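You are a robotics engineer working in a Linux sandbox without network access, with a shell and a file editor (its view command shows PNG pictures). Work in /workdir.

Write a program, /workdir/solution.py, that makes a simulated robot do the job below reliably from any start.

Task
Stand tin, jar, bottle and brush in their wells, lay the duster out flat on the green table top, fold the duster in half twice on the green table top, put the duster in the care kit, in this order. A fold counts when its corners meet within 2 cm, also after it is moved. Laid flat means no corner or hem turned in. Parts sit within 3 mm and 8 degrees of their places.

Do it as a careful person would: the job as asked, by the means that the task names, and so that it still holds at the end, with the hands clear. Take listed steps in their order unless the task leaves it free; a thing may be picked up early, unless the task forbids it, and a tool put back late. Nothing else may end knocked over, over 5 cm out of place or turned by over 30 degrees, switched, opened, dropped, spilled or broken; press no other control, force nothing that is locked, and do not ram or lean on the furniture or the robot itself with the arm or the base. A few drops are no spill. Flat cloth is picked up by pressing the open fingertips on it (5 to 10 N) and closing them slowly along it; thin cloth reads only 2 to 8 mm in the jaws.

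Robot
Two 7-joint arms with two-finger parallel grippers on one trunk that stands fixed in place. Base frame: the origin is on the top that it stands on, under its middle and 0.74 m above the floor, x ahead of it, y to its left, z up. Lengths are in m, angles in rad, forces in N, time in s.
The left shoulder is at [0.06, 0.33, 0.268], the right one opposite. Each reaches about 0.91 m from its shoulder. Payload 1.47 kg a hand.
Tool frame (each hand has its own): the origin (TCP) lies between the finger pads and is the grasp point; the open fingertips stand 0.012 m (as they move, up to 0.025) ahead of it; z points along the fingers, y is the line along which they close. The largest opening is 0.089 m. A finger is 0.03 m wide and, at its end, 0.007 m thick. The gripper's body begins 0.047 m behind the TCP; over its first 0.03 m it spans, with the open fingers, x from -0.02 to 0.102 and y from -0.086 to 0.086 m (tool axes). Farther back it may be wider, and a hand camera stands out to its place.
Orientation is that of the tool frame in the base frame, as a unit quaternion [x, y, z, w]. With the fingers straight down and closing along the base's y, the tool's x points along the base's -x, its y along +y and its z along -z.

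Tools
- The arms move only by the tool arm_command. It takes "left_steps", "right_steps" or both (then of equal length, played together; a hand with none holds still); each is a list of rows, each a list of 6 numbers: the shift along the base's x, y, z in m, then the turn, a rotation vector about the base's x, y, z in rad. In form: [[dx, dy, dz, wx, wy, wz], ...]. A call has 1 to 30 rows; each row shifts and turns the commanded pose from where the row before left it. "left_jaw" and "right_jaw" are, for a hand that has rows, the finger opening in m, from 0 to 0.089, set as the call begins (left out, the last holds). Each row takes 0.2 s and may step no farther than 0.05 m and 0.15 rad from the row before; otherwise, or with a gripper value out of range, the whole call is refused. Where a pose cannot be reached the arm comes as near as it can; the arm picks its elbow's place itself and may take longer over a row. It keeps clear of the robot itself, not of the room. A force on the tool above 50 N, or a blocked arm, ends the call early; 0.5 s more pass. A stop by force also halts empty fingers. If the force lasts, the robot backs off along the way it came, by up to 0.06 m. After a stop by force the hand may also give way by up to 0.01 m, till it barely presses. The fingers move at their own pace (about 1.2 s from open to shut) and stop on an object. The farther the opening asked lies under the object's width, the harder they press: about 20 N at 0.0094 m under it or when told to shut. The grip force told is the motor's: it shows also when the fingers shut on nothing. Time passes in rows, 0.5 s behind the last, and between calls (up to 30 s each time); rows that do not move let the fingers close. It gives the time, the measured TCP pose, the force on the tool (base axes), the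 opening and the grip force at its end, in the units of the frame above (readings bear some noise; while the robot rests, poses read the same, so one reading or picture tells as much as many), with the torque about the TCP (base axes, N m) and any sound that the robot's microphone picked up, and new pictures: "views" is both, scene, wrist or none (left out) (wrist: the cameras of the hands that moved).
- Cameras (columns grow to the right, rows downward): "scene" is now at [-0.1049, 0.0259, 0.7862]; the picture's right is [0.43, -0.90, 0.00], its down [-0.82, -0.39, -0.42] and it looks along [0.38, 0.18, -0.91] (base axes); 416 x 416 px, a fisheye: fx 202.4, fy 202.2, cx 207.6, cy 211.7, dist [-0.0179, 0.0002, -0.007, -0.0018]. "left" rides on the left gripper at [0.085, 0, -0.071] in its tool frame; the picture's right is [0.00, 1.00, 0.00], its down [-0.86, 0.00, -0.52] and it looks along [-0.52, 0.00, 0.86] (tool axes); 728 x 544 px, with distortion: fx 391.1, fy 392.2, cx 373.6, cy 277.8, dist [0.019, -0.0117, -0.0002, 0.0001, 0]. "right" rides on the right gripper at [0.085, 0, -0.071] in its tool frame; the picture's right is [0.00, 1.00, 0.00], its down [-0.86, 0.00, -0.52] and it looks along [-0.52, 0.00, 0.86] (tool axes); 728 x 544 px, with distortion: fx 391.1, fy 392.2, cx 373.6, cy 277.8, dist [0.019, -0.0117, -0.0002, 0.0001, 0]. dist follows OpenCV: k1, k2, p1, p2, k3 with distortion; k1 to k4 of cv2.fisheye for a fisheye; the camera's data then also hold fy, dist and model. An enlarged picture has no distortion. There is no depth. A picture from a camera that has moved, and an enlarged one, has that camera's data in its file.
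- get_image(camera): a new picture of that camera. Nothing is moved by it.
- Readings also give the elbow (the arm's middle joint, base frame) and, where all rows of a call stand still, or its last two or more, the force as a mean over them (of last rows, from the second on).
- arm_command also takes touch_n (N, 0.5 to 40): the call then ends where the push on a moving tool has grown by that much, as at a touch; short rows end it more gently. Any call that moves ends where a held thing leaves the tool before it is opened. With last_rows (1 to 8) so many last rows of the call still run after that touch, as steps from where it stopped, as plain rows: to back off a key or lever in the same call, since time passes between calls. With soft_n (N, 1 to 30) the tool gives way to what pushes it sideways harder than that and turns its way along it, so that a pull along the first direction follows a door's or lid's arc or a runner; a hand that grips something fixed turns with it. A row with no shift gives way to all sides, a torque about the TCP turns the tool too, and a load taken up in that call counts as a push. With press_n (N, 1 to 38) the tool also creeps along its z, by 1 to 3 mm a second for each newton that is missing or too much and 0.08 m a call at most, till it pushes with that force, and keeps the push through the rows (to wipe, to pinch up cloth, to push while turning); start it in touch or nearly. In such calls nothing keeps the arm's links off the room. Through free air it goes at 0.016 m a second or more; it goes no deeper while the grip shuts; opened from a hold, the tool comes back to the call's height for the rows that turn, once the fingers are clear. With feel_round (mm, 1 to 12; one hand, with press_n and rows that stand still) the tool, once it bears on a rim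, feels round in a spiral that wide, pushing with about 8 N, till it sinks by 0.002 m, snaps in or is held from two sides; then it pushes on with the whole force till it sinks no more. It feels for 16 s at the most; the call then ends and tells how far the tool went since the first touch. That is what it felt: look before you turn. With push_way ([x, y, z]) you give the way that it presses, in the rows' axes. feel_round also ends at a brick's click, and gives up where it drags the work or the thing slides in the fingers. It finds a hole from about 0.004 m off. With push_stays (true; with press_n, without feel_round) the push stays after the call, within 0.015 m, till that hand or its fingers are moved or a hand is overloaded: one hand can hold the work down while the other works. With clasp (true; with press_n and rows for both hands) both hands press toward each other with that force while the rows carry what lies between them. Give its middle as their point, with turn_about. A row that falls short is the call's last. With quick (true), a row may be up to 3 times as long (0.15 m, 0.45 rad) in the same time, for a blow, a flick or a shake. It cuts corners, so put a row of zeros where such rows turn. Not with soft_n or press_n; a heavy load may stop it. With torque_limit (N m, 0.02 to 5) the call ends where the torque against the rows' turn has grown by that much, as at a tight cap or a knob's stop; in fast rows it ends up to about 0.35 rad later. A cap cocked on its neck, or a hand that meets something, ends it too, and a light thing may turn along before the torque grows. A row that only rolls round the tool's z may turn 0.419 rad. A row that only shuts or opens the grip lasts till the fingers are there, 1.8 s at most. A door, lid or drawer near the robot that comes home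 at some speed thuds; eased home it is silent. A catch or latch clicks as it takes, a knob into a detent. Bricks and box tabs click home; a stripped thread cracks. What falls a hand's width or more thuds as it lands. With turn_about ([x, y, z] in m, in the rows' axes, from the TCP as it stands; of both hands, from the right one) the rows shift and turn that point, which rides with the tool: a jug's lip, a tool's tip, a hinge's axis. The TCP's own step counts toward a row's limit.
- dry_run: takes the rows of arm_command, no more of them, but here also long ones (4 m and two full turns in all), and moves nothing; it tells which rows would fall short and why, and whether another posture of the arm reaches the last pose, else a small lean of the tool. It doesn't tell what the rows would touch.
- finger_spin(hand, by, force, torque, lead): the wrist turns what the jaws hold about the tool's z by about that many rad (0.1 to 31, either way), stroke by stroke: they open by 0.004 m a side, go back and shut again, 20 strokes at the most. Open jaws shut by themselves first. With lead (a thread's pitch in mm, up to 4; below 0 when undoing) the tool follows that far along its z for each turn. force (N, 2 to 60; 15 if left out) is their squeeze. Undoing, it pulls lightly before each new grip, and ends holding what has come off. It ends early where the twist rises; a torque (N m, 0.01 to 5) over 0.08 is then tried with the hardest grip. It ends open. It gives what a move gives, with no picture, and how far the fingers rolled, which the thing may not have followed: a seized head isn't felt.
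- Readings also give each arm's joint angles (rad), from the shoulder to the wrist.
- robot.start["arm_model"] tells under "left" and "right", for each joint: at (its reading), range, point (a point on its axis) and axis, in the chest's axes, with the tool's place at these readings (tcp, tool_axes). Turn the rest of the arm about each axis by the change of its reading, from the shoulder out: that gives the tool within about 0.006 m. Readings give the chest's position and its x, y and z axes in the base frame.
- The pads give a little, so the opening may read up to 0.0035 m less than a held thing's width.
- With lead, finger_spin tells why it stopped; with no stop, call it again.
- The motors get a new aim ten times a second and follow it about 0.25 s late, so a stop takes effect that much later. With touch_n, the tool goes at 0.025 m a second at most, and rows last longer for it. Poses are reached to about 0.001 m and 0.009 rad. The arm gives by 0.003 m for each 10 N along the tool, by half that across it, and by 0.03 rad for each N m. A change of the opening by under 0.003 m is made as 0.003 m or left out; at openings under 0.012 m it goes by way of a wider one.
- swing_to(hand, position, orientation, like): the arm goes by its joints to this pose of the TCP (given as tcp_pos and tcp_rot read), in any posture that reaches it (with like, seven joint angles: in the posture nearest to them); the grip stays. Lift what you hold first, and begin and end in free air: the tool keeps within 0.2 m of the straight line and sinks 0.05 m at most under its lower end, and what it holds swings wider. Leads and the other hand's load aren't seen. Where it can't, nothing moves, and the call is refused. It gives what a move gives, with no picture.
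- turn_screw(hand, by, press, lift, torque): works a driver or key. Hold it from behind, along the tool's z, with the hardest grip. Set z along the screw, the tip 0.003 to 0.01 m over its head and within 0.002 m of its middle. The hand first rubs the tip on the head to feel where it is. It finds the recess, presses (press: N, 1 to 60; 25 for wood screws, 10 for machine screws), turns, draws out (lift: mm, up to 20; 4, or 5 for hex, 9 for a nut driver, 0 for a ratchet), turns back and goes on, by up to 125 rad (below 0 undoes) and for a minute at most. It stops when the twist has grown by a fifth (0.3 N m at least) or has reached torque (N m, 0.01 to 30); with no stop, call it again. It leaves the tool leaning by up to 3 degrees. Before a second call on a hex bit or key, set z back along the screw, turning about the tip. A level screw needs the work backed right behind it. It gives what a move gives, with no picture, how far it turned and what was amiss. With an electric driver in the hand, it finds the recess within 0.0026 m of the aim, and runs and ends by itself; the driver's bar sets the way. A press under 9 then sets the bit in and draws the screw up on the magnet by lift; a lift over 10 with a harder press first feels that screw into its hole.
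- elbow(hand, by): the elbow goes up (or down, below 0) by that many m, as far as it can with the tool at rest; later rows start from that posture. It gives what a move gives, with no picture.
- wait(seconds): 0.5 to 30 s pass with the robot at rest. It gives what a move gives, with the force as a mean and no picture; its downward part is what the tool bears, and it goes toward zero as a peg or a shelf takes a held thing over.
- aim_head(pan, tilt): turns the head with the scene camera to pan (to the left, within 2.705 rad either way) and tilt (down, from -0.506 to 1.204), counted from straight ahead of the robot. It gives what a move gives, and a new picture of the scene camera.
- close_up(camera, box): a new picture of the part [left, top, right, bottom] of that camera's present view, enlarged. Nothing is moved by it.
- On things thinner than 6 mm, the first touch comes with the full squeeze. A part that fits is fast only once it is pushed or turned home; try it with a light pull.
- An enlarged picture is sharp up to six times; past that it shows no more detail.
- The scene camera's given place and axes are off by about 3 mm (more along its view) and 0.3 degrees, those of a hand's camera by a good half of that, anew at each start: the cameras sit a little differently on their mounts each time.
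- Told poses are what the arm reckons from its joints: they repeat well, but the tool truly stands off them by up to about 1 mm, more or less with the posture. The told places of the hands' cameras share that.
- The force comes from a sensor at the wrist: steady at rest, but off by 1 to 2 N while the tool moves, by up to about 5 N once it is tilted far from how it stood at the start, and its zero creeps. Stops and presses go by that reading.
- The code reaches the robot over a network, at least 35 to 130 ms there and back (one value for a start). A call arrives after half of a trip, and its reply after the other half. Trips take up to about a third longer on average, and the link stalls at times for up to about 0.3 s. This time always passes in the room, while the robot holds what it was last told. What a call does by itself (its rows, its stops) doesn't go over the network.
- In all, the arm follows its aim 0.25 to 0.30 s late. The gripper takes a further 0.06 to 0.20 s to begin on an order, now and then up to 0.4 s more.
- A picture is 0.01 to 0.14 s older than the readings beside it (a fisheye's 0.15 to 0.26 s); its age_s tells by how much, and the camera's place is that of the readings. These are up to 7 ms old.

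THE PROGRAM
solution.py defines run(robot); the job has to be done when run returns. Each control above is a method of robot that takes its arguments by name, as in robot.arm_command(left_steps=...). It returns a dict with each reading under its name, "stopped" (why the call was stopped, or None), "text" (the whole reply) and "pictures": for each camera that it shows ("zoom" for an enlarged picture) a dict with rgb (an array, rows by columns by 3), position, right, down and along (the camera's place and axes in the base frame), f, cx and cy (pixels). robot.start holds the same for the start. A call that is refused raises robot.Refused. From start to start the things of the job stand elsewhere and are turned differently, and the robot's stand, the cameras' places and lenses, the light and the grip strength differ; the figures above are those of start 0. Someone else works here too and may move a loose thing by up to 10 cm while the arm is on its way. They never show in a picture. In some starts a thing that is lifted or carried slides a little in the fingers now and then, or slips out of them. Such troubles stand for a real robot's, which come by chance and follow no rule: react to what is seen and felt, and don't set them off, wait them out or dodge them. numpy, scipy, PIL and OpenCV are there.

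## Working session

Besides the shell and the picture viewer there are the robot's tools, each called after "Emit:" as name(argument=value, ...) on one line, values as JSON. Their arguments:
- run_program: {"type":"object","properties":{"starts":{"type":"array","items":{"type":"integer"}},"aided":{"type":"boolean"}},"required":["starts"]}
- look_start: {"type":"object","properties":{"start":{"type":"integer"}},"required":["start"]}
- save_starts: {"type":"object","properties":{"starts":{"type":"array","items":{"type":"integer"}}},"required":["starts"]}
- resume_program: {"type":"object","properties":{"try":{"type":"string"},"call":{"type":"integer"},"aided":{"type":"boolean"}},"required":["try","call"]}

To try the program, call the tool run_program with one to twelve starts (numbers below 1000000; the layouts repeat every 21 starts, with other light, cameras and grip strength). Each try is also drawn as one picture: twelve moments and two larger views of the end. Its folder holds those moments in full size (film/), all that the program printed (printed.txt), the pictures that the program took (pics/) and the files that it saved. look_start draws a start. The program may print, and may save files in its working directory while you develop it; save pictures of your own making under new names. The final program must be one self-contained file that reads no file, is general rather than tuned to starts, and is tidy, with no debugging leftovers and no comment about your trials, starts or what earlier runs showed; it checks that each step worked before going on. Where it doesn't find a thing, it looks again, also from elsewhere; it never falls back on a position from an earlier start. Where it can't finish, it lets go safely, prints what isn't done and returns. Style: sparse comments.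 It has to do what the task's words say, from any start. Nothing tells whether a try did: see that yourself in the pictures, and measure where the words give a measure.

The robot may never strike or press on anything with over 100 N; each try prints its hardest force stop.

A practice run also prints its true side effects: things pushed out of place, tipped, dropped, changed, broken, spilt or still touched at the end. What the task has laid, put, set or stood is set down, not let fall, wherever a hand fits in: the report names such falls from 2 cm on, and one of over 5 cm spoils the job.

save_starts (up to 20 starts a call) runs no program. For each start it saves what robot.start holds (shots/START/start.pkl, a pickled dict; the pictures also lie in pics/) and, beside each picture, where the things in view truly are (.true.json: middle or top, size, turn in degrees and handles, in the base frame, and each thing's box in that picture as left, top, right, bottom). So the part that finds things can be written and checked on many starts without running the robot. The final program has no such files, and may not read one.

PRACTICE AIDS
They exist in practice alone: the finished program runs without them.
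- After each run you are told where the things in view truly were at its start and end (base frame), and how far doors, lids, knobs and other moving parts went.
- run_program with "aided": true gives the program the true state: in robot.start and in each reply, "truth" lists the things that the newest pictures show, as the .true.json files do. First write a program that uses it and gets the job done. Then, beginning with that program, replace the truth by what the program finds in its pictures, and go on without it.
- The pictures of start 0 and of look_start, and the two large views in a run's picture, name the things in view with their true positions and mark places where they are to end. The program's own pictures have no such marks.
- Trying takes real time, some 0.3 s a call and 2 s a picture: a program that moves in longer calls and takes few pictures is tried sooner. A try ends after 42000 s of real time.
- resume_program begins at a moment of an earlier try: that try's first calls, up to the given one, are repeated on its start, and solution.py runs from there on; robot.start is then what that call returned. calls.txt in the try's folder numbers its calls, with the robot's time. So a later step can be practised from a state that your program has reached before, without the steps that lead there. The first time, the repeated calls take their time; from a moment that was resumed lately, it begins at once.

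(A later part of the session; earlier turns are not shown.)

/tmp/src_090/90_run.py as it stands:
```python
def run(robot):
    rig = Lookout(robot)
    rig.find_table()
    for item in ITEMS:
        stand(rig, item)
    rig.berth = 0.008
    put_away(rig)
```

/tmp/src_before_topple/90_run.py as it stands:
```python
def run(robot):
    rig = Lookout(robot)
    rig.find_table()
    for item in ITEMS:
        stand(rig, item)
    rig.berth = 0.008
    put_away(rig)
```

```bash
cd /workdir && cat src/65_outline.py src/70_hands.py
```

```text
# ---------------------------------------------------------------- the duster's outline

SIDE, CELL = 0.289, 0.0015


class Corner:
    """A convex bend of the outline. Its quality tells how much it looks like one of the cloth's own corners."""

    def __init__(self, rim, index):
        def legs(near, far):
            steps = np.arange(int(near / CELL), int(far / CELL))
            return [rim[(index + sign * steps) % len(rim)] for sign in (1, -1)]

        self.index, self.point = index, rim[index]
        near, far = ([unit(leg.mean(0) - self.point) for leg in legs(*span)] for span in ((0.008, 0.02), (0.03, 0.055)))
        self.angle, tip = (np.arccos(np.clip(a @ b, -1, 1)) for a, b in (far, near))
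        self.inward = unit(perp(far[0] - far[1]))
        bent = max(abs(cross2(a, b)) for a, b in zip(near, far))
        square = np.interp(np.degrees(self.angle), [25, 60, 80, 98, 125, 160], [0.55, 0.6, 1.0, 1.0, 0.35, 0.1])
        self.quality = square * np.interp(tip - self.angle, [0.15, 0.7], [1.0, 0.7]) * np.interp(bent, [0.15, 0.5], [1.0, 0.8])


class Outline:
    def __init__(self, grid, mask):
        self.grid, self.mask, self.points = grid, mask, grid[mask]
        self.area, self.centre = mask.sum() * CELL ** 2, grid[mask].mean(0)
        self.share, self.depth = self.area / SIDE ** 2, ndimage.distance_transform_edt(mask) * CELL
        rim = max(cv2.findContours(mask.astype(np.uint8), cv2.RETR_EXTERNAL, cv2.CHAIN_APPROX_NONE)[0], key=len)[:, 0]
        rim = ndimage.gaussian_filter1d(grid[rim[:, 1], rim[:, 0]], 0.8, axis=0, mode="wrap")
        rim = rim if cross2(rim, np.roll(rim, -1, 0)).sum() > 0 else rim[::-1]
        run = np.r_[0, np.linalg.norm(np.diff(rim, axis=0), axis=1).cumsum()]
        self.rim = rim = np.stack([np.interp(np.arange(0, run[-1], CELL), run, v) for v in rim.T], -1)
        bend = sum(np.arctan2(cross2(a, b), (a * b).sum(1))
                   for a, b in ((rim - np.roll(rim, k, 0), np.roll(rim, -k, 0) - rim) for k in (6, 20))) / 2
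        peaks = np.flatnonzero((bend == ndimage.maximum_filter1d(bend, 41, mode="wrap")) & (bend > 0.4))
        self.corners = [Corner(rim, index) for index in peaks]

    def inside(self, points):
        """How deep in the outline the points lie."""
        where = (np.asarray(points) - self.grid[0, 0]) / CELL
        return ndimage.map_coordinates(self.depth, np.moveaxis(np.atleast_2d(where), -1, 0), order=1)

    def waviness(self, a, b):
        """How far the rim between two corners strays from a straight line."""
        rim, count = np.roll(self.rim, -a.index, 0), (b.index - a.index) % len(self.rim)
        return min(np.abs(cross2(part - a.point, unit(b.point - a.point))).max() for part in (rim[:count + 1], rim[count:]))

    def chord(self, a, b):
        """The ends of the outline's chord on the line through two points."""
        points = a + np.arange(-0.2, 0.5, 0.001)[:, None] * unit(b - a)
        inside = self.inside(points) > CELL / 2
        return points[inside][[0, -1]] if inside.any() else np.array([a, a])

    def quad(self):
        """The four points of the rim that reach farthest toward the corners of its box, counterclockwise."""
        yaw = np.radians(cv2.minAreaRect(self.rim.astype(np.float32))[2])
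        return np.array([self.rim[(self.rim @ heading(yaw + (k + 0.5) * np.pi / 2)).argmax()] for k in range(4)])

    def size(self):
        """The sides of its box, the shorter first."""
        return np.sort(cv2.minAreaRect(self.rim.astype(np.float32))[1])

    def frame(self):
        """The points where the hems, drawn on straight, would meet."""
        quad, found = self.quad(), []
        for k, point in enumerate(quad):
            normals, offsets = [], []
            for step in (1, -1):
                along, way = unit(quad[(k + step) % 4] - point), self.rim - point
                hem = self.rim[(np.abs(way @ along - 0.075) < 0.045) & (np.abs(way @ perp(along)) < 0.03)]
                normals.append(np.linalg.svd(hem - hem.mean(0), full_matrices=False)[2][1] if len(hem) > 20 else perp(along))
                offsets.append(normals[-1] @ (hem.mean(0) if len(hem) > 20 else point))
            found.append(np.linalg.lstsq(normals, offsets, rcond=None)[0])
        return np.array(found)

    def shortfalls(self):
        """How far the rim stays behind each of those points."""
        frame = self.frame()
        outs = unit(frame - self.centre)
        return (frame * outs).sum(1) - (self.rim @ outs.T).max(0)

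    def gaps(self):
        """The middle of a square of the cloth's size round it, the ways that its sides face and the bare area along each."""
        middle, _, degrees = cv2.minAreaRect(self.rim.astype(np.float32))
        yaws, points = wrap(np.radians(degrees) + np.arange(4) * np.pi / 2), plan_grid([SIDE / 2 - 0.024, 0], [0.022, SIDE / 2 - 0.002], CELL)
        bare = [(self.inside(placed(points, np.r_[middle, yaw]).reshape(-1, 2)) < CELL / 2).sum() * CELL ** 2 for yaw in yaws]
        return np.array(middle), yaws, np.array(bare)

    def widths(self):
        """From hem to hem, at several places along each pair of hems."""
        a, b, c, d = self.frame()
        return np.array([[norm(np.diff(self.chord(p + t * (q - p), s + t * (r - s)), axis=0)) for t in np.linspace(0.1, 0.9, 8)]
                         for p, q, r, s in ((a, b, c, d), (b, c, d, a))])


def sides_of(quad):
    return np.linalg.norm(np.roll(quad, -1, 0) - quad, axis=1)


def cloth_in(view, points, kit):
    """How far the points show cloth, with the pale sheen on its folds, and how far they are in sight."""
    (orange, seen), warm = view.sample("orange", points), view.sample("warm", points)[0]
    sheen = ndimage.binary_dilation(orange > 0.5, iterations=3) & ~box(KIT_HALF)(local(points, kit))
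    return np.where(sheen, warm, orange), seen


def outline_in(views, grid, kit):
    """The cloth's outline from these views, or None, and the points of it that border on what is not in sight."""
    hits, seen = np.zeros((2,) + grid.shape[:2], np.float32)
    for view in views:
        more, shown = cloth_in(view, at(grid, 0.003 + TRAY_FLOOR * box(KIT_HALF)(local(grid, kit))), kit)
        hits, seen = np.where((shown > 0.99) & (seen <= 0.99), more, hits), np.maximum(seen, shown)
    labels, count = ndimage.label(ndimage.binary_opening(hits > 0.5, iterations=1))
    if not count:
        return None, []
    mask = ndimage.binary_fill_holes(labels == 1 + np.bincount(labels.ravel())[1:].argmax())
    if mask.sum() * CELL ** 2 < 0.002:
        return None, []
    return Outline(grid, mask), grid[ndimage.binary_dilation(mask, iterations=3) & ~mask & (seen < 0.99)]


def view_from_above(rig, spot, height):
    """A picture with the spot in the gap between the fingers."""
    for hand, yaw in itertools.product(HANDS, (0.0, -0.4, 0.4, -0.8)):
        R = down(yaw, 0.42)
        p = at(spot, height) - R @ LENS
        if rig.park(other(hand)) and rig.travel(hand, p, R, 0.089):
            return rig.look(hand)
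    return rig.outlook("left", *PARKED["left"])


def overlook(rig, height=0.46):
    """The duster's whole outline as it lies now."""
    x0, x1, y0, y1 = rig.table + [0, 0.08, 0, 0]
    y0 = min(y0, rig.kit[1] - 0.2)
    grid = plan_grid([(x0 + x1) / 2, (y0 + y1) / 2], [(x1 - x0) / 2, (y1 - y0) / 2], CELL)
    spot = rig.cloth.mean(0) if len(rig.cloth) else np.array([0.35, 0.15])
    views, outline = [], None
    for elsewhere in ([0.35, 0.15], [0.35, -0.15], [0.25, 0.25], [0.45, 0.0]):
        views.append(view_from_above(rig, np.clip(spot, [0.3, -0.32], [0.5, 0.25]), height))
        rig.extend_table(views[-1])
        rig.find_edge(views[-1])
        rig.fit_kit(views[-1])
        outline, cut = outline_in(views, grid, rig.kit)
        if outline and len(cut) < 20:
            break
        spot, height = (np.array(elsewhere), 0.46) if outline is None else ((cut.mean(0) + outline.centre) / 2, height)
    if outline is None or len(cut) > 150:
        raise Retry("the duster is not in sight")
    rig.cloth = outline.points[::40]
    return outline


def measure(rig, height):
    """The outline as seen from straight above its middle."""
    before, outline = rig.cloth.mean(0) if len(rig.cloth) else np.zeros(2), overlook(rig, height)
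    return outline if norm(outline.centre - before) < 0.025 else overlook(rig, height)


def check_unmoved(rig, hand, outline):
    """From a waiting hand's camera, see that no bare table shows inside the outline."""
    covered = outline.points[outline.depth[outline.mask] > 0.007]
    if (rig.look(hand).sample("table", at(covered, 0.0))[0] > 0.5).sum() * CELL ** 2 > 0.0003:
        raise Retry("the duster has moved")


# ---------------------------------------------------------------- handling cloth

NOBODY = np.zeros((0, 4))


def tip_pose(point, R, opening=0.0):
    """The tool pose with the fingertips over a point and their lowest corner at its height."""
    return point + 0.015 * abs(R[2, 0]) * UP - tip_length(opening) * R[:, 2], R


def follows(rig, hand, q, poses, jaw):
    """Whether one arm can go down with open fingers to the third of these poses, and on with shut ones."""
    postures = rig.trace(hand, q, line(*poses[:3]), jaw, NOBODY) and rig.trace(hand, q, line(*poses), 0.01, NOBODY)
    if not postures or hand == "right":
        return bool(postures)
    # Near the upright, or with the forearm folded onto the shoulder, the left arm swings its elbow out to the wall.
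    _, shoulder, twist, elbow = np.array(postures).T[:4]
    shoulder = np.abs(shoulder) + 5 * rig.leeway
    bend = np.minimum(2.84 + 0.4 * np.clip(shoulder - 0.3, 0, 0.3) + 5 * rig.leeway, 2.755 + 0.7 * np.maximum(1.45 - twist, 0))
    return bool((shoulder > 0.25).all() and (elbow < bend).all())


class Errand:
    """One hand's poses for a move on the cloth: over it, just above it, and on with shut fingers."""

    def __init__(self, rig, hand, poses, jaw, paired=False):
        aside = [0, -0.12 * (paired and hand == "right"), 0]
        self.rig, self.hand, self.jaw = rig, hand, jaw
        self.poses = [(at(poses[0][0] + aside, 0.17), poses[0][1])] + poses

    def suits(self, q):
        return follows(self.rig, self.hand, q, self.poses, self.jaw)

    def postures(self):
        found = self.rig.postures(self.hand, *self.poses[0], self.jaw, NOBODY)
        return list(itertools.islice(filter(self.suits, found), 3))


def stops_of(errands):
    return [dict(zip((errand.hand for errand in errands), poses)) for poses in zip(*(errand.poses for errand in errands))]


def agree(rig, errands, postures):
    stops, jaw = stops_of(errands), max(errand.jaw for errand in errands)
    return all(rig.trace_both(together(*part), postures, opening, strict=True)
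               for part, opening in ((stops[:3], jaw), (stops, 0.01)))


def rehearse(rig, errands):
    """Postures from which the hands can play their errands together, or None."""
    if not all(errand.postures for errand in errands):
        return None
    if len(errands) == 1:
        rig.park(other(errands[0].hand))
    choices = itertools.product(*([(errand.hand, q) for q in errand.postures] for errand in errands))
    return next((choice for choice in map(dict, choices) if agree(rig, errands, choice)), None)


def get_ready(rig, errands):
    """Bring the empty hands over the cloth, in postures that suit their errands."""
    postures = rehearse(rig, errands)
    if postures is None:
        return False
    if len(errands) == 2:
        rig.park("right")
    for errand, leeway in zip(errands, (0.0, 0.004)):
        def suits(q):
            return errand.suits(q) and rig.eased(leeway, agree, rig, errands, postures | {errand.hand: q})

        if not rig.travel(errand.hand, *errand.poses[0], errand.jaw, suits):
            return False
        postures[errand.hand] = rig.joints(errand.hand)
    play(rig, stops_of(errands)[1], jaws={errand.hand: errand.jaw for errand in errands})
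    return True


def can_play(rig, *stops):
    return rig.trace_both(together({hand: rig.aims[hand] for hand in stops[0]}, *stops), give=0.01) is not None


def play(rig, *stops, step=0.04, jaws=None, **options):
    if not can_play(rig, *stops):
        raise Retry("the arms cannot make that move")
    paths = together({hand: rig.aims[hand] for hand in stops[0]}, *stops, step=step)
    reply = rig.glide(paths, jaws, **options)
    if not reply["stopped"] and any(norm(rig.pose(hand)[0] - path[-1][0]) > 0.02 for hand, path in paths.items()):
        raise Retry("an arm fell short")
    return reply


def convey(rig, *stops, step=0.03):
    """Play these stops; where one hand loses the cloth, the other takes it on."""
    for _ in range(3):
        if not play(rig, *stops, step=step)["stopped"]:
            return
        if not any(holding(rig, hand) for hand in stops[0]):
            break
        nearest = np.argmin([sum(norm(p - rig.aims[hand][0]) for hand, (p, _) in stop.items()) for stop in stops])
        stops = stops[min(nearest + 1, len(stops) - 1):]
    raise Retry("the duster slipped from the fingers")


def press(rig, hands, force, **options):
    """Lower the fingers from just above the cloth till they press on it."""
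    for _ in range(8):
        before = [rig.pose(hand)[0][2] for hand in hands]
        rig.call("arm_command", **{hand + "_steps": [STILL] * 5 for hand in hands}, press_n=force, push_way=[0, 0, -1], **options)
        if all(z - rig.pose(hand)[0][2] < 0.001 for hand, z in zip(hands, before)):
            return


def descend(rig, stop):
    paths = together({hand: rig.aims[hand] for hand in stop}, stop, step=0.01)
    if rig.glide(paths, touch_n=6)["stopped"] and max(tips(rig, hand)[2] for hand in stop) > 0.024:
        raise Retry("something is under the fingers")


def pinch(rig, hands, force):
    """Gather cloth between the pressing fingers. Only a last close from a narrow gap brings the full squeeze."""
    press(rig, hands, force)
    gaps = {hand: 0.005 for hand in hands}
    for _ in range(3):
        rig.set_jaws(gaps, 5, press_n=force, push_way=[0, 0, -1])
        rig.set_jaws({hand: 0.0 for hand in gaps}, 4, press_n=force, push_way=[0, 0, -1])
        gaps = {hand: max(0.005, rig.opening(hand) + 0.0035) for hand in gaps if rig.state[hand + "_finger_force"] < 12}
        if not gaps:
            return


def take_up(rig, errands, force, tries=3):
    """Go down and pinch; fingers that come up empty try again from a wider gap."""
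    for attempt in range(tries):
        stop, jaws = stops_of(errands)[2], {errand.hand: min(errand.jaw + 0.012 * attempt, 0.089) for errand in errands}
        if attempt:
            rig.glide({hand: [(p + 0.008 * UP, R)] for hand, (p, R) in stop.items()})
            rig.set_jaws(jaws)
        descend(rig, stop)
        pinch(rig, list(stop), force + 1.5 * attempt)
        jammed = [hand for hand in stop if rig.opening(hand) > 0.006]
        if jammed:
            rig.glide({hand: [(rig.aims[hand][0] + z * UP, rig.aims[hand][1]) for z in (0.006, 0.012, 0.012, 0.004)] for hand in jammed})
            weak = [hand for hand in jammed if holding(rig, hand) and rig.state[hand + "_finger_force"] < 12]
            if weak:
                pinch(rig, weak, 3)
        errands = [errand for errand in errands if not holding(rig, errand.hand)]
        if not errands:
            return
    raise Retry("the duster is not between the fingers")


def unpinch(rig, ways, width, force, pull=None):
    """Undo a pinch: press, and part the fingers while each hand follows its way by half of that. A pull takes up slack."""
    press(rig, list(ways), force)
    for jaw in np.linspace(0, width, 1 + round(width / 0.012))[1:]:
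        rows = {hand + "_steps": [STILL, [*(jaw - rig.opening(hand)) / 2 * way, 0, 0, 0, 0], STILL] for hand, way in ways.items()}
        rig.call("arm_command", **rows, **{hand + "_jaw": float(jaw) for hand in ways}, press_n=force, push_way=[0, 0, -1])
    if pull is not None:
        rows = {hand + "_steps": [[*(pull + 0.008 * way) / 5, 0, 0, 0, 0]] * 5 for hand, way in ways.items()}
        rig.call("arm_command", **rows, press_n=4, push_way=[0, 0, -1])
    rig.glide({hand: line(rig.aims[hand], (rig.aims[hand][0] + 0.085 * UP, rig.aims[hand][1]), least=6) for hand in ways})


def slide(rig, *stops, force=5):
    """Press open fingers on the cloth and push it over the table by way of these (x, y, yaw). False if no hand can."""
    for hand, quarter in itertools.product(HANDS, (0, 2, 1, 3)):
        places = np.array(stops) + [0, 0, quarter * np.pi / 2]
        pitch = np.mean([pitch_for(rig, hand, at(place, 0.0), place[2]) for place in places])
        heights = [(places[0], 0.06)] + [(place, 0.016) for place in places] + [(places[-1], 0.07)]
        poses = [tip_pose(at(place, z), down(place[2], pitch), 0.08) for place, z in heights]
        if get_ready(rig, [Errand(rig, hand, poses, 0.08)]):
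            descend(rig, {hand: poses[1]})
            press(rig, [hand], force)
            for p, R in poses[2:-1]:
                path = line(rig.aims[hand], (at(p, rig.aims[hand][0][2]), R), step=0.012, turn=0.07, least=3)
                rig.glide({hand: path}, press_n=force, push_way=[0, 0, -1])
            rig.shift(hand, 0.06 * UP, step=0.015)
            return True
    return False


def tilt_for(rig, hand, point):
    """How far the fingers should lean away from the shoulder, for the arm to reach this point and leave the other room."""
    tilt = np.interp(rig.arms[hand].reach(point) + 0.3 * max(point[2] - 0.12, 0), [0.17, 0.36, 0.58, 0.85], [-0.65, 0, 0, 0.6])
    return max(tilt, np.interp(point[1] - point[0], [-0.26, -0.19], [0, 0.24])) if hand == "right" and point[1] > 0 else tilt


def pitch_for(rig, hand, point, yaw):
    """As much of that lean as keeps both fingertips at one height."""
    along = np.cos(yaw - rig.arms[hand].bearing(point))
    return np.clip(tilt_for(rig, hand, point) * along / (0.85 * along ** 2 + 0.15), -0.55, 0.55)


def level(rig, hand, point, yaw, opening=0.0):
    return tip_pose(point, down(yaw, pitch_for(rig, hand, point, yaw)), opening)


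def leaning(rig, hand, point, yaw):
    axis = -perp(heading(rig.arms[hand].bearing(point)))
    return tip_pose(point, turned(at(tilt_for(rig, hand, point) * axis, 0.0)) @ down(yaw))


def tips(rig, hand):
    p, R = rig.aims[hand]
    return p + tip_length(0.0) * R[:, 2]


def tighten(rig, safe, most):
    """Draw the hands apart to a span that the cloth surely has, then on till it pulls; gives the span."""
    way = unit(at(tips(rig, "left") - tips(rig, "right"), 0.0))

    def span():
        return norm(tips(rig, "left") - tips(rig, "right"))

    def pull_at(goal):
        stop = {hand: (rig.aims[hand][0] + sign * (goal - span()) / 2 * way, rig.aims[hand][1]) for hand, sign in zip(HANDS, (1, -1))}
        play(rig, stop)
        return (rig.force("right") - rig.force("left")) @ way / 2

    if safe < most - 0.01:
        slack = pull_at(safe - 0.01)
        for goal in np.arange(safe, most, 0.007):
            if pull_at(goal) > slack + 0.9:
                return goal - 0.008
    return most


def holding(rig, hand):
    return 0.0004 < rig.opening(hand) < 0.02


def firm(rig, hand):
    """Whether the fingers squeeze a whole ridge."""
    return 0.0012 < rig.opening(hand) < 0.006 and rig.state[hand + "_finger_force"] > 12


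def release(rig):
    """Lower what the fingers may hold, open them and lift them clear."""
    def go(hand, by):
        path = line(rig.aims[hand], (rig.aims[hand][0] + by, rig.aims[hand][1]), step=0.02)
        while path and not rig.trace(hand, rig.joints(hand), path, 0.01):
            path.pop()
        with contextlib.suppress(Retry):
            if path:
                rig.glide({hand: path})

    shut = [hand for hand in HANDS if rig.opening(hand) < 0.025]
    for hand in (hand for hand in shut if holding(rig, hand)):
        go(hand, np.minimum([rig.table[1] - 0.1, 1, 1] - tips(rig, hand), 0) * (tips(rig, hand)[2] > 0.06))
    for hand in shut:
        height, slant = tips(rig, hand)[2], abs(rig.aims[hand][1][2, 1])
        if height > 0.06 and holding(rig, hand) or slant > 0.1 and height < 0.03:
            go(hand, (0.04 - height) * UP)
    if shut:
        rig.set_jaws({hand: 0.04 for hand in shut})
    for hand in HANDS:
        if tips(rig, hand)[2] < 0.09:
            go(hand, (0.1 - tips(rig, hand)[2]) * UP)
        with contextlib.suppress(Retry):
            rig.get_clear(hand)
```

```bash
cd /workdir && cat src/80_flatten.py
```

```text
# ---------------------------------------------------------------- laying the duster flat

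SIGN = {"left": 1, "right": -1}
SPAN, HANG = 0.214, 0.25


def lane(rig):
    """The middle of the free strip of table beside the kit."""
    edge = placed(KIT_HALF * np.array([[1, 1], [1, -1], [-1, 1], [-1, -1]]), rig.kit)[:, 1].max()
    return max(edge + SIDE / 2 + 0.025, 0.12)


class Grip:
    """A pinch in the midst of the cloth; the ridge that it raises runs along out."""

    force, low, clear, jaw = 9, 0.016, 0.36, 0.06

    def __init__(self, point, yaw):
        self.point, self.yaw, self.out = point, yaw, heading(yaw)

    def approach(self, rig, hand):
        return [level(rig, hand, at(self.point, z), self.yaw, opening)
                for z, opening in ((0.06, self.jaw), (self.low, self.jaw), (0.035, 0.0))]


class Hold(Grip):
    """A pinch across a corner. Its ridge keeps the tip from drooping, so that it does not land tucked under."""

    force, low, clear, jaw = 8, 0.008, 0.2, 0.046

    def __init__(self, corner, flip):
        depth = np.interp(np.degrees(corner.angle), [50, 90, 140], [0.048, 0.041, 0.03])
        super().__init__(corner.point + depth * corner.inward, angle_of(-corner.inward) + flip * np.pi)
        self.out = -corner.inward


def holds_at(corner):
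    return [Hold(corner, flip) for flip in (0, 1)]


class Lay:
    """The way of two hands that hang the cloth from a corner each and draw it onto the table, the same face up.
    Toward the robot it is drawn in over the table's far edge, which turns out what is tucked under."""

    def __init__(self, rig, corners, margin):
        across = corners["left"].point - corners["right"].point
        self.rig, self.width = rig, norm(across)
        self.centre, self.turn = corners["right"].point + across / 2, wrap(np.pi / 2 - angle_of(across))
        self.way = np.sign(sum(corner.inward for corner in corners.values()) @ perp(across))
        self.hang, self.end = (HANG, rig.table[1] - margin) if self.way > 0 else (rig.table[1] - 0.06, rig.table[1] - 0.265)

    def out(self, hand):
        return unit([self.way, SIGN[hand]])

    def pose(self, hand, hold, share, centre, z, span):
        change = self.turn + wrap(angle_of(self.out(hand)) - angle_of(hold.out) - self.turn)
        point = centre + SIGN[hand] * span / 2 * heading(np.pi / 2 - (1 - share) * self.turn)
        return (leaning if z > 0.05 else level)(self.rig, hand, at(point, z), hold.yaw + share * change)

    def lift(self, hand, hold):
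        hang, span = np.array([self.hang, lane(self.rig)]), np.clip(self.width - 0.095, 0.1, 0.2)
        return [self.pose(hand, hold, share, self.centre + (hang - self.centre) * share ** 2, z, span)
                for share, z in ((0.1, 0.17), (0.55, 0.27), (1, 0.3))]

    def draw(self, hand, hold, span, wipe):
        edge = self.rig.table[1]
        path = ((edge + 0.015, 0.29), (edge + 0.015, 0.14), (edge - 0.1, 0.045)) if wipe else ((self.hang, 0.26),)
        return [self.pose(hand, hold, 1, np.array([x, lane(self.rig)]), z, span)
                for x, z in path + ((self.end + 0.012 * self.way, 0.03), (self.end, 0.008))]

    def errand(self, hand, hold):
        poses = hold.approach(self.rig, hand) + self.lift(hand, hold) + self.draw(hand, hold, SPAN, self.way < 0)
        aside = at(0.024 * self.out(hand) + [0.02 * self.way, 0], 0.0)
        poses += [(poses[-1][0] + aside + z * UP, poses[-1][1]) for z in (0.0, 0.08)]
        return Errand(self.rig, hand, poses, hold.jaw, True)


def lays(rig, pair, margin):
    """The ways to lay the cloth from this pair of corners, the best first."""
    choices = [dict(zip(HANDS, pair[::order])) for order in (1, -1)]
    for lay, corners in sorted(((Lay(rig, corners, margin), corners) for corners in choices), key=lambda c: abs(c[0].turn) + 0.6 * c[0].way):
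        if abs(lay.turn) < 2.3:
            options = [[(hold, lay.errand(hand, hold)) for hold in holds_at(corners[hand])] for hand in HANDS]
            for (left, first), (right, second) in itertools.product(*options):
                yield lay, dict(zip(HANDS, (left, right))), [first, second]


def spread(rig, pair, crumpled):
    """Hang the cloth from two corners and draw it onto the table. False if the hands cannot get at them."""
    for lay, holds, errands in lays(rig, pair, 0.12 if crumpled else 0.085):
        if get_ready(rig, errands):
            break
    else:
        return False
    print('lay', lay.way, lay.way, round(lay.turn, 2), f'{np.degrees(lay.turn):.0f}')
    take_up(rig, errands, Hold.force)
    convey(rig, *stops_of(errands)[3:7])
    span = tighten(rig, norm(holds["left"].point - holds["right"].point) - 0.025, SPAN)
    wipe = lay.way < 0 and all(holding(rig, hand) for hand in HANDS) and any(firm(rig, hand) for hand in HANDS)
    print('span', round(span, 3), wipe, [(rig.opening(h), rig.state[h + '_finger_force']) for h in HANDS])
    convey(rig, *(dict(zip(HANDS, poses)) for poses in zip(*(lay.draw(hand, holds[hand], span, wipe) for hand in HANDS))))
    unpinch(rig, {hand: lay.out(hand) for hand in HANDS}, Hold.jaw + 0.002, 6, np.array([-0.02, 0.0]) if lay.way < 0 else np.zeros(2))
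    return True


def draw_out(rig, holds, ways):
    """Hang the cloth from one of these holds and draw it onto the table. False if no hand can get at any."""
    far, near = rig.table[1] - 0.1, rig.table[1] - 0.33
    for way, hand, hold in itertools.product(ways, HANDS[::-1], holds):
        start, end = (near - 0.03, far) if way > 0 else (far, near)
        yaw = hold.yaw + wrap(angle_of([way, 0]) - angle_of(hold.out))
        poses = hold.approach(rig, hand) + [leaning(rig, hand, at(hold.point, hold.clear), hold.yaw)]
        poses += [leaning(rig, hand, np.array([start, lane(rig), z]), yaw) for z in (0.42, 0.35)]
        poses += [level(rig, hand, np.array([end + t * way, lane(rig), z]), yaw)
                  for t, z in ((0.012, 0.03), (0, 0.008), (0.03, 0.008), (0.03, 0.09))]
        errands = [Errand(rig, hand, poses, hold.jaw)]
        if get_ready(rig, errands):
            take_up(rig, errands, hold.force)
            convey(rig, *stops_of(errands)[3:-2])
            unpinch(rig, {hand: np.array([way, 0.0])}, hold.jaw, 6)
            rig.cloth = np.array([[(far + near) / 2, lane(rig)]])
            return True
    return False


def fetch(rig, outline):
    """Take the cloth wherever the fingers fit, and draw it onto the free part of the table."""
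    points = outline.points[outline.depth[outline.mask] > 0.015]
    points = points[points[:, 0] < rig.table[1] - 0.05]
    picks = points[rig.chance.permutation(len(points))[:24]]
    return any(draw_out(rig, [Grip(point, rig.kit[2] + k * np.pi / 2) for k in range(4)], (1, -1)) for point in picks)


def promise(outline, a, b, held):
    """How likely two corners of the outline are neighbouring corners of the cloth, or lead to them."""
    fit = np.interp(norm(a.point - b.point), [0.13, 0.22, SIDE - 0.02, SIDE + 0.012, SIDE + 0.04], [0.0, 0.5, 1.0, 1.0, 0.0])
    again = sum(any(norm(corner.point - point) < 0.07 for point in held) for corner in (a, b))
    worth = (1.0, 0.9, 0.6 if outline.share > 0.9 else 0.2)[again]
    return a.quality * b.quality * worth * fit * np.interp(outline.waviness(a, b), [0.008, 0.03], [1.0, 0.7])


def home(rig):
    return np.array([rig.edge - 0.165, lane(rig) + 0.01, 0.0])


def square_up(rig, middle, yaw):
    """Slide the cloth till its side that faces yaw lies along the table's far edge, turning it clear of the kit."""
    if abs(yaw) < 0.1 and norm(middle - home(rig)[:2]) < 0.012:
        return True
    turning = [[max(rig.edge - 0.205, 0.378), lane(rig) + 0.04, yaw * share] for share in (1, 0.5, 0)] * bool(abs(yaw) > 0.4)
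    stops = [np.r_[middle, yaw], *turning, home(rig)]
    if not (slide(rig, *stops) or turning and all(slide(rig, *leg) for leg in (stops[:3], stops[2:]))):
        return False
    rig.cloth = home(rig)[None, :2]
    return True


def wipe_hem(rig, middle, yaw):
    """Slide a hem out over the table's far edge and back, which turns out what is tucked under it."""
    start = home(rig) - [0.03, 0, 0]
    return square_up(rig, middle, yaw) and slide(rig, start, start + [0.12, 0, 0], start - [0.01, 0, 0])


def bend_back(rig, outline):
    """A corner that stands up springs back when pressed: pinch it and bend it over the other way."""
    shortfalls = outline.shortfalls()
    corner = outline.frame()[shortfalls.argmax()]
    out = unit(corner - outline.centre)
    hinge = corner - max(shortfalls.max(), 0.0205) * out
    way = ((0, 0.06, 0.044), (0, 0.007, 0.044), (-0.004, 0.02, 0), (-0.03, 0.05, 0), (-0.06, 0.052, 0), (-0.09, 0.035, 0),
           (-0.06, 0.052, 0), (-0.03, 0.05, 0), (0.002, 0.018, 0))
    for hand, yaw in itertools.product(HANDS, angle_of(out) + np.array([1, -1]) * np.pi / 2):
        R = down(yaw, pitch_for(rig, hand, at(hinge, 0.0), yaw))
        errands = [Errand(rig, hand, [tip_pose(at(hinge + t * out, z), R, opening) for t, z, opening in way], 0.044)]
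        if get_ready(rig, errands):
            descend(rig, stops_of(errands)[2])
            for jaw in (0.005, 0.0):
                rig.set_jaws({hand: jaw})
            if holding(rig, hand):
                convey(rig, *stops_of(errands)[3:], step=0.02)
            rig.set_jaws({hand: 0.04})
            rig.shift(hand, 0.06 * UP, step=0.02)
            return True
    return False


def suspect_hem(outline, wiped):
    """The way that a hem faces under which cloth may be tucked, or None. A corner is wiped with the hem that ends there on the right."""
    def fresh(yaw, spread):
        return (np.abs(wrap(yaw - wiped)) > spread).all()

    _, yaws, gaps = outline.gaps()
    hems = [(gap, yaw) for gap, yaw in zip(gaps, yaws) if fresh(yaw, 0.7) and gap > max(0.0008, 0.5 * gaps.max())]
    hems = hems if outline.widths().min() < 0.277 else []
    corners = [(shortfall, angle_of(point - outline.centre)) for shortfall, point in zip(outline.shortfalls(), outline.frame())]
    corners = [(shortfall, way) for shortfall, way in corners if shortfall > 0.0065 and fresh(way, 1.2)]
    if corners and not (hems and max(hems)[0] > 0.002):
        return yaws[np.abs(wrap(yaws - max(corners)[1] - np.pi / 4)).argmin()]
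    return max(hems)[1] if hems else None


def tidy(rig, outline, patience):
    """Turn out the hems and corners of a cloth that lies nearly flat; gives its outline and whether it is flat now."""
    wiped, bends = np.zeros(0), 0
    while outline.share > 0.86 and np.abs(outline.size() - SIDE + 0.006).max() < 0.032:
        yaw = suspect_hem(outline, wiped)
        if yaw is not None:
            if not wipe_hem(rig, outline.gaps()[0], yaw):
                break
            wiped = np.r_[wiped - yaw, 0.0]
        elif outline.shortfalls().max() > 0.0135:
            if bends > 1 or not bend_back(rig, outline):
                break
            bends += 1
        else:
            return outline, outline.share > 0.955 and outline.widths().min() > 0.275 - 0.002 * patience
        outline = measure(rig, 0.46)
    return outline, False


def lay_anew(rig, outline, held, one_handed):
    """Hang the cloth from its best corners and lay it down; gives the points where it was let go."""
    if box(KIT_HALF)(local(outline.points, rig.kit)).mean() > 0.3 and fetch(rig, outline):
        return []
    pairs = [(promise(outline, *pair, held) * rig.chance.uniform(0.85, 1.0), pair)
             for pair in itertools.combinations(outline.corners, 2)]
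    pairs = [pair for score, pair in sorted(pairs, key=lambda entry: -entry[0]) if score > 0]
    if pairs and outline.share > 0.75:
        outline, pairs = bring_near(rig, outline, pairs[0])
    if not one_handed and any(spread(rig, pair, outline.share < 0.6) for pair in pairs[:5]):
        return [tips(rig, hand)[:2] for hand in HANDS]
    corners = sorted(outline.corners, key=lambda corner: -corner.quality ** 2 * norm(corner.point - outline.centre)
                     * rig.chance.uniform(0.8, 1.0))
    if not any(draw_out(rig, holds_at(corner), (1, -1) if corner.inward[0] < 0 else (-1, 1)) for corner in corners):
        fetch(rig, outline)
    return []


def bring_near(rig, outline, pair):
    """Slide the cloth till these corners are on the robot's side; gives its outline and pairs, that pair first."""
    points = np.array([corner.point for corner in pair])
    away = perp(unit(points[0] - points[1]))
    away *= np.sign(away @ (outline.centre - points[0]))
    start = np.r_[points.mean(0) + 0.135 * away, angle_of(away)]
    if abs(start[2]) > 0.3 or norm(start[:2] - home(rig)[:2]) > 0.04:
        if outline.inside(start[:2]) > 0.04 and square_up(rig, start[:2], start[2]):
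            outline, points = overlook(rig), placed(local(points, start), home(rig))
    pairs = [pair for pair in itertools.combinations(outline.corners, 2) if promise(outline, *pair, []) > 0]
    return outline, sorted(pairs, key=lambda pair: cdist([corner.point for corner in pair], points).min(0).sum())


def flatten(rig, anew=False):
    """Gives the outline of the duster, laid flat; with anew it is laid afresh, however it lies."""
    best, stalls, held, near_misses = 0.0, 0, [], 0
    for _ in range(40):
        try:
            outline = overlook(rig)
            if not anew and outline.share > 0.86:
                outline, flat = tidy(rig, outline, min(near_misses, 4))
                if flat:
                    return outline
                near_misses, held = near_misses + (outline.share > 0.96), []
            best, stalls = (outline.share, 0) if outline.share > best + 0.05 else (best, stalls + 1)
            anew, held = False, lay_anew(rig, outline, held, outline.share < 0.28 or stalls > 3 and outline.share < 0.6)
            best *= bool(held)
        except Retry as trouble:
            print(trouble)
            release(rig)
    raise GiveUp("the duster is not laid flat")
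```

```bash
cd /workdir && cat src/85_fold.py src/90_run.py
```

```text
# ---------------------------------------------------------------- folding and packing

OVERHANG, SCOOP_JAW = 0.025, 0.078
# Ways of the lower fingertip, as (distance outward, height) and for the scoop also the opening.
SCOOP = ((0.042, 0.04, SCOOP_JAW), (0.042, -0.04, SCOOP_JAW), (0.005, -0.04, SCOOP_JAW), (0, -0.004, SCOOP_JAW),
         (0, -0.001, 0.045), (0, 0.002, 0.006))
LEAVE = ((0, 0), (0, 0), (0.008, 0.003), (0.016, 0.007), (0.024, 0.013), (0.031, 0.022), (0.033, 0.04), (0.033, 0.08))
# Leans of a folding hand at the start, on top and at the end; the flatter the hand, the less the cloth is strained.
LEANS = ((0.8, 1.1, 0.75), (0.8, 0.9, 0.75), (0.7, 0.8, 0.65), (0.65, 0.65, 0.6), (0.55, 0.55, 0.5), (0.55, 0.55, 0.4))


class Spoilt(Retry):
    """The duster has to be laid flat again."""


class Piece:
    """The duster, flat or folded, as a rectangle with a side that is to face away from the robot."""

    def __init__(self, rig, outline, yaw):
        self.rig, self.area, self.lengths = rig, outline.area, None
        self.note(outline, yaw)

    def note(self, outline, yaw):
        """Its left and right side are measured from their near ends, as the far ones may droop over the table's edge."""
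        frame = outline.frame()
        far_right, far_left, near_left, near_right = np.roll(frame, -(frame @ heading(yaw - np.pi / 4)).argmax(), 0)
        nears, sides = np.array([near_left, near_right]), np.array([far_left - near_left, far_right - near_right])
        if self.lengths is None:
            self.lengths = np.linalg.norm(sides, axis=1, keepdims=True)
        self.outline, self.ways = outline, unit(sides)
        self.middles, self.ends = nears + self.ways * self.lengths / 2, nears + self.ways * self.lengths
        self.yaw = angle_of(self.ways.sum(0))

    def look(self, yaw):
        outline = overlook(self.rig, 0.25 + self.lengths.max() / 2)
        if not 0.84 < outline.area / self.area < 1.1:
            raise Spoilt("the duster got rumpled")
        self.note(outline, yaw)

    def bring_to_edge(self, length, y, back):
        """Slide it till its far side juts out a little over the table's edge."""
        for _ in range(5):
            ends = self.middles + self.ways * length / 2
            yaw, jut = wrap(angle_of(ends[0] - ends[1]) - np.pi / 2), ends[:, 0] - self.rig.edge
            if abs(yaw) < 0.08 and np.abs(jut - OVERHANG).max() < 0.005 and abs(ends[:, 1].mean() - y) < 0.008:
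                return
            start, goal = np.r_[ends.mean(0), yaw], np.array([self.rig.edge + OVERHANG, y, -0.035 * yaw])
            if not slide(self.rig, *(np.r_[placed([-back, 0], place), place[2]] for place in (start, goal))):
                raise Spoilt("no hand can slide the duster")
            self.rig.cloth, self.yaw = placed([-length / 2, 0], goal)[None], 0.0
            self.look(0.0)
        raise Spoilt("the duster does not stay at the table's edge")


def scooping(hand, point, tilt, yaw, opening=0.0, roll=0.0, pitch=0.0):
    """Fingers that lean in from the hand's own side, with the tip of the lower one at a point."""
    sign = SIGN[hand]
    R = turned(yaw * UP) @ turned([0, pitch, 0]) @ turned([-sign * tilt, 0, 0]) @ down(np.pi * (sign > 0) - sign * roll)
    return point - tip_length(opening) * R[:, 2] + opening / 2 * np.sign(R[2, 1]) * R[:, 1], R


def leaving(p, R):
    """Poses that draw parting fingers out from under the cloth."""
    p, out = p + 0.01 * np.sign(R[2, 1]) * R[:, 1], unit(at(-R[:, 2], 0.0))
    return [(p + distance * out + z * UP, R) for distance, z in LEAVE]


def slip_out(rig, hands):
    rig.glide({hand: leaving(*rig.aims[hand]) for hand in hands}, {hand: 0.022 for hand in hands})


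class Scoop:
    """A hold that leaves no crease: one finger goes under a corner that juts out over the table's far edge."""

    def __init__(self, rig, hand, middle, way, tilt, bite=0.027, aside=0.0):
        self.rig, self.hand, self.way, self.tilt, self.bite = rig, hand, way, tilt, bite
        self.out, self.yaw = SIGN[hand] * perp(way), -0.08 * SIGN[hand]
        self.pivot = middle - bite * self.out
        self.reach = (rig.edge + 0.02 - self.pivot[0]) / way[0]
        self.point = self.pivot + self.reach * way
        self.poses = [scooping(hand, at(self.point + [0, SIGN[hand] * distance], z), tilt, self.yaw, opening)
                      for distance, z, opening in SCOOP]
        self.poses[0] = self.poses[0][0] + [0, SIGN[hand] * aside, 0], self.poses[0][1]

    def errand(self, poses):
        poses = [self.poses[0], self.poses[-1]] + poses + leaving(*poses[-1])[-3:]
        return Errand(self.rig, self.hand, poses, SCOOP_JAW, True)

    def folding(self, tilts, pitch, top, slack):
        """The errand that turns the corner over, onto the other end of its side. It comes in low, to leave no slack on top."""
        poses = []
        for t in np.linspace(0, 1, 13)[1:]:
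            rise = np.sin(np.pi * t)
            point = at(self.pivot + self.reach * np.cos(np.pi * t) * self.way - slack * rise * self.out,
                       0.006 + (top - 0.006) * t + 0.09 * rise ** (1 if t < 0.5 else 2.5))
            tilt = np.interp(t, [0, 0.4, 0.55, 0.8], np.array(tilts)[[0, 1, 1, 2]])
            yaw = self.yaw + 2 * t * (angle_of(self.way) - self.yaw)
            poses.append(scooping(self.hand, point, tilt, yaw, roll=np.pi * t, pitch=pitch * t))
        return self.errand(poses)

    def packing(self, here, there, way, tilt, top):
        """The errand that lets the packet hang from its far side and draws it into the tray, away from the robot or toward it."""
        def pose(place, x, z, roll, tilt):
            return scooping(self.hand, at(placed([x, y], place), z), tilt, self.yaw + place[2] - here[2], roll=roll)

        x, y = local(self.point, here)
        length = x + SIDE / 4
        poses = [pose(here, x - t * length, z, roll, self.tilt) for t, z, roll in ((0.1, 0.04, 0.3), (0.4, 0.12, 1.1), (0.5, 0.25, 1.57))]
        poses += [pose(here + t * (there - here), x - length / 2 + t * (length / 2 - x - way * (SIDE / 4 + 0.008)), 0.25, 1.57, tilt)
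                  for t in (0.33, 0.67, 1.0)]
        poses += [pose(there, way * (x - t * (length + 0.008)), top + rise * length, np.pi / 2 - way * turn, tilt)
                  for t, rise, turn in ((1, 0.95, 0.0), (0.75, 0.7, 0.2), (0.5, 0.45, 0.5), (0.3, 0.22, 0.9), (0.12, 0.05, 1.25), (0, 0, 1.35))]
        return self.errand(poses)

    def take(self):
        rig, hand = self.rig, self.hand
        stops = [{hand: pose} for pose in self.poses]
        if play(rig, *stops[1:3], step=0.02, touch_n=10)["stopped"]:
            rig.edges.append(rig.edge + 0.004)
            rig.move(hand, *self.poses[0])
            return False
        play(rig, stops[3], step=0.012)
        for stop, (_, _, jaw) in zip(stops[4:], SCOOP[4:]):
            play(rig, stop, step=0.008, jaws={hand: jaw})
        rig.set_jaws({hand: 0.0})
        return holding(rig, hand)


def take_across(rig, piece, plans):
    """Take the corners, play the errands and let go. False if the hands cannot get there."""
    errands = [errand for _, errand in plans]
    if not get_ready(rig, errands):
        return False
    check_unmoved(rig, errands[0].hand, piece.outline)
    if not all(scoop.take() for scoop, _ in plans[::-1]):
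        slip_out(rig, [errand.hand for errand in errands if rig.opening(errand.hand) < 0.02] or HANDS[1:])
        raise Retry("the duster's corner is not between the fingers")
    convey(rig, *stops_of(errands)[3:-3], step=0.02)
    slip_out(rig, [errand.hand for errand in errands])
    return True


def fold_plans(rig, middles, ways, first, leans=LEANS):
    """For each hand the flattest hold that it can fold with, and its errand; None if a hand has none."""
    plans, (top, slack, aside, bulge) = [], (0.013, 0.012, 0.0, 0.001) if first else (0.015, 0.004, 0.02, 0.003)
    for hand, middle, way in zip(HANDS, middles + bulge * ways, ways):
        scoops = ((Scoop(rig, hand, middle, way, tilts[0], aside=aside), tilts, pitch) for tilts in leans for pitch in (0.35, 0.5, 0.2))
        options = ((scoop, scoop.folding(tilts, pitch, top, slack)) for scoop, tilts, pitch in scoops)
        plans.append(next((plan for plan in options if plan[1].postures), None))
        if plans[-1] is None:
            return None
    return plans


def fold(rig, piece, side, first):
    """Fold the far end onto the near one, where on the table the arms have room for it."""
    middles = np.array([[rig.edge + OVERHANG - side / 2, sign * side / (2 if first else 4)] for sign in (1, -1)])
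    lanes = lane(rig) + (np.array([0.0, 0.008, -0.008, 0.016, 0.03]) if first else np.array([-0.02, 0.0, -0.04]))
    roomy = (y for y in lanes if all(fold_plans(rig, middles + [0, y + miss], np.eye(2)[[0, 0]], first) for miss in (-0.006, 0.006)))
    piece.bring_to_edge(side, next(roomy, lanes[0]), 0.06 if first else 0.1)
    for leeway, skipped in itertools.product((0.0, 0.005), (0, 3, 5)):
        plans = rig.eased(leeway, fold_plans, rig, piece.middles, piece.ways, first, LEANS[skipped:])
        if plans and rig.eased(leeway, take_across, rig, piece, plans):
            rig.cloth = (piece.middles - piece.ways * side / 4).mean(0)[None]
            return
    raise Retry("the hands cannot get at the duster's corners")


def pack(rig, piece, side):
    """Carry the folded duster by the side where its layers end, so that they stay together."""
    piece.bring_to_edge(side / 2, lane(rig) - 0.02, side / 4)
    here, there = np.r_[piece.middles.mean(0), piece.yaw], np.r_[placed(TRAY, rig.kit), wrap(4 * rig.kit[2]) / 4]
    scoops = [Scoop(rig, hand, middle, way, 0.8, aside=0.02) for hand, middle, way in zip(HANDS, piece.middles, piece.ways)]
    for leeway, (tilt, top), way in itertools.product((0.0, 0.005), ((0.58, 0.024), (0.5, 0.02), (0.4, 0.02)), (1, -1)):
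        if rig.eased(leeway, take_across, rig, piece, [(scoop, scoop.packing(here, there, way, tilt, top)) for scoop in scoops]):
            rig.cloth = there[None, :2]
            return
    raise Retry("the hands cannot take the duster to the kit")


def persist(rig, piece, step, *arguments):
    """Try a step again for as long as the duster keeps its shape."""
    for _ in range(3):
        try:
            return step(rig, piece, *arguments)
        except Spoilt:
            raise
        except Retry as trouble:
            print(trouble)
            release(rig)
            piece.look(piece.yaw)
    raise Spoilt("the step keeps failing")


def is_folded(outline, size, play):
    """Whether the outline is a full rectangle of this size; layers that miss each other make it larger."""
    excess = outline.size() - size
    return -0.014 < excess.min() and excess.max() < play and outline.area > 0.88 * np.prod(size)


def put_away(rig):
    """Lay the duster flat, fold it twice and pack it; after a poor fold, begin again."""
    rig.berth = 0.008
    for attempt in range(12):
        try:
            if "left" not in rig.mounts and rig.park("right"):
                rig.calibrate("left", np.array([min(rig.kit[0], 0.4), max(rig.kit[1] + 0.06, -0.1)]))
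            outline = flatten(rig, anew=attempt > 0)
            side, play = np.median(outline.widths()), 0.014 + 0.0005 * attempt
            # A quarter turn to the left before each next step brings the open corners to the far right.
            for first, yaw, size in ((True, 0.0, [side / 2, side]), (False, -np.pi / 2, [side / 2, side / 2])):
                persist(rig, Piece(rig, outline, yaw), fold, side, first)
                outline = measure(rig, 0.25 + size[1] / 2)
                if not is_folded(outline, size, play):
                    raise Spoilt("the duster's corners do not meet")
            persist(rig, Piece(rig, outline, -np.pi / 2), pack, side)
            outline = measure(rig, 0.32)
            if is_folded(outline, size, play + 0.002) and box(TRAY_HALF + 0.002, TRAY)(local(outline.rim, rig.kit)).all():
                return
            print("the duster does not lie folded in the tray")
        except Retry as trouble:
            print(trouble)
            release(rig)
    raise GiveUp("the duster does not lie folded in the kit")


def check_wells(rig):
    """See that every item still stands in its well, and stand again any that does not."""
    doubtful, spot = ITEMS, placed(INSERT / 2, rig.kit)
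    for turn in (0.0, 1.2, -1.2):
        if doubtful:
            view = rig.outlook("right", at(spot, 0.19), down(rig.arms["right"].bearing(spot) + turn))
            doubtful = [item for item in doubtful if not seated(rig, item, view)]
    for item in doubtful:
        stand(rig, item)


def run(robot):
    rig = Lookout(robot)
    steps = {"finding the table": rig.find_table}
    steps |= {f"the {item.name} in its well": functools.partial(stand, rig, item) for item in ITEMS}
    steps |= {"checking the wells": functools.partial(check_wells, rig),
              "the duster laid flat, folded twice and put in the kit": functools.partial(put_away, rig),
              "the last check of the wells": functools.partial(check_wells, rig)}
    try:
        for name in list(steps):
            steps[name]()
            del steps[name]
    except (GiveUp, Retry) as trouble:
        print(f"Stopped: {trouble}. Not done: {'; '.join(steps)}.")
    for clear in [functools.partial(release, rig)] + [functools.partial(rig.park, hand) for hand in HANDS]:
        with contextlib.suppress(Retry):
            clear()
```

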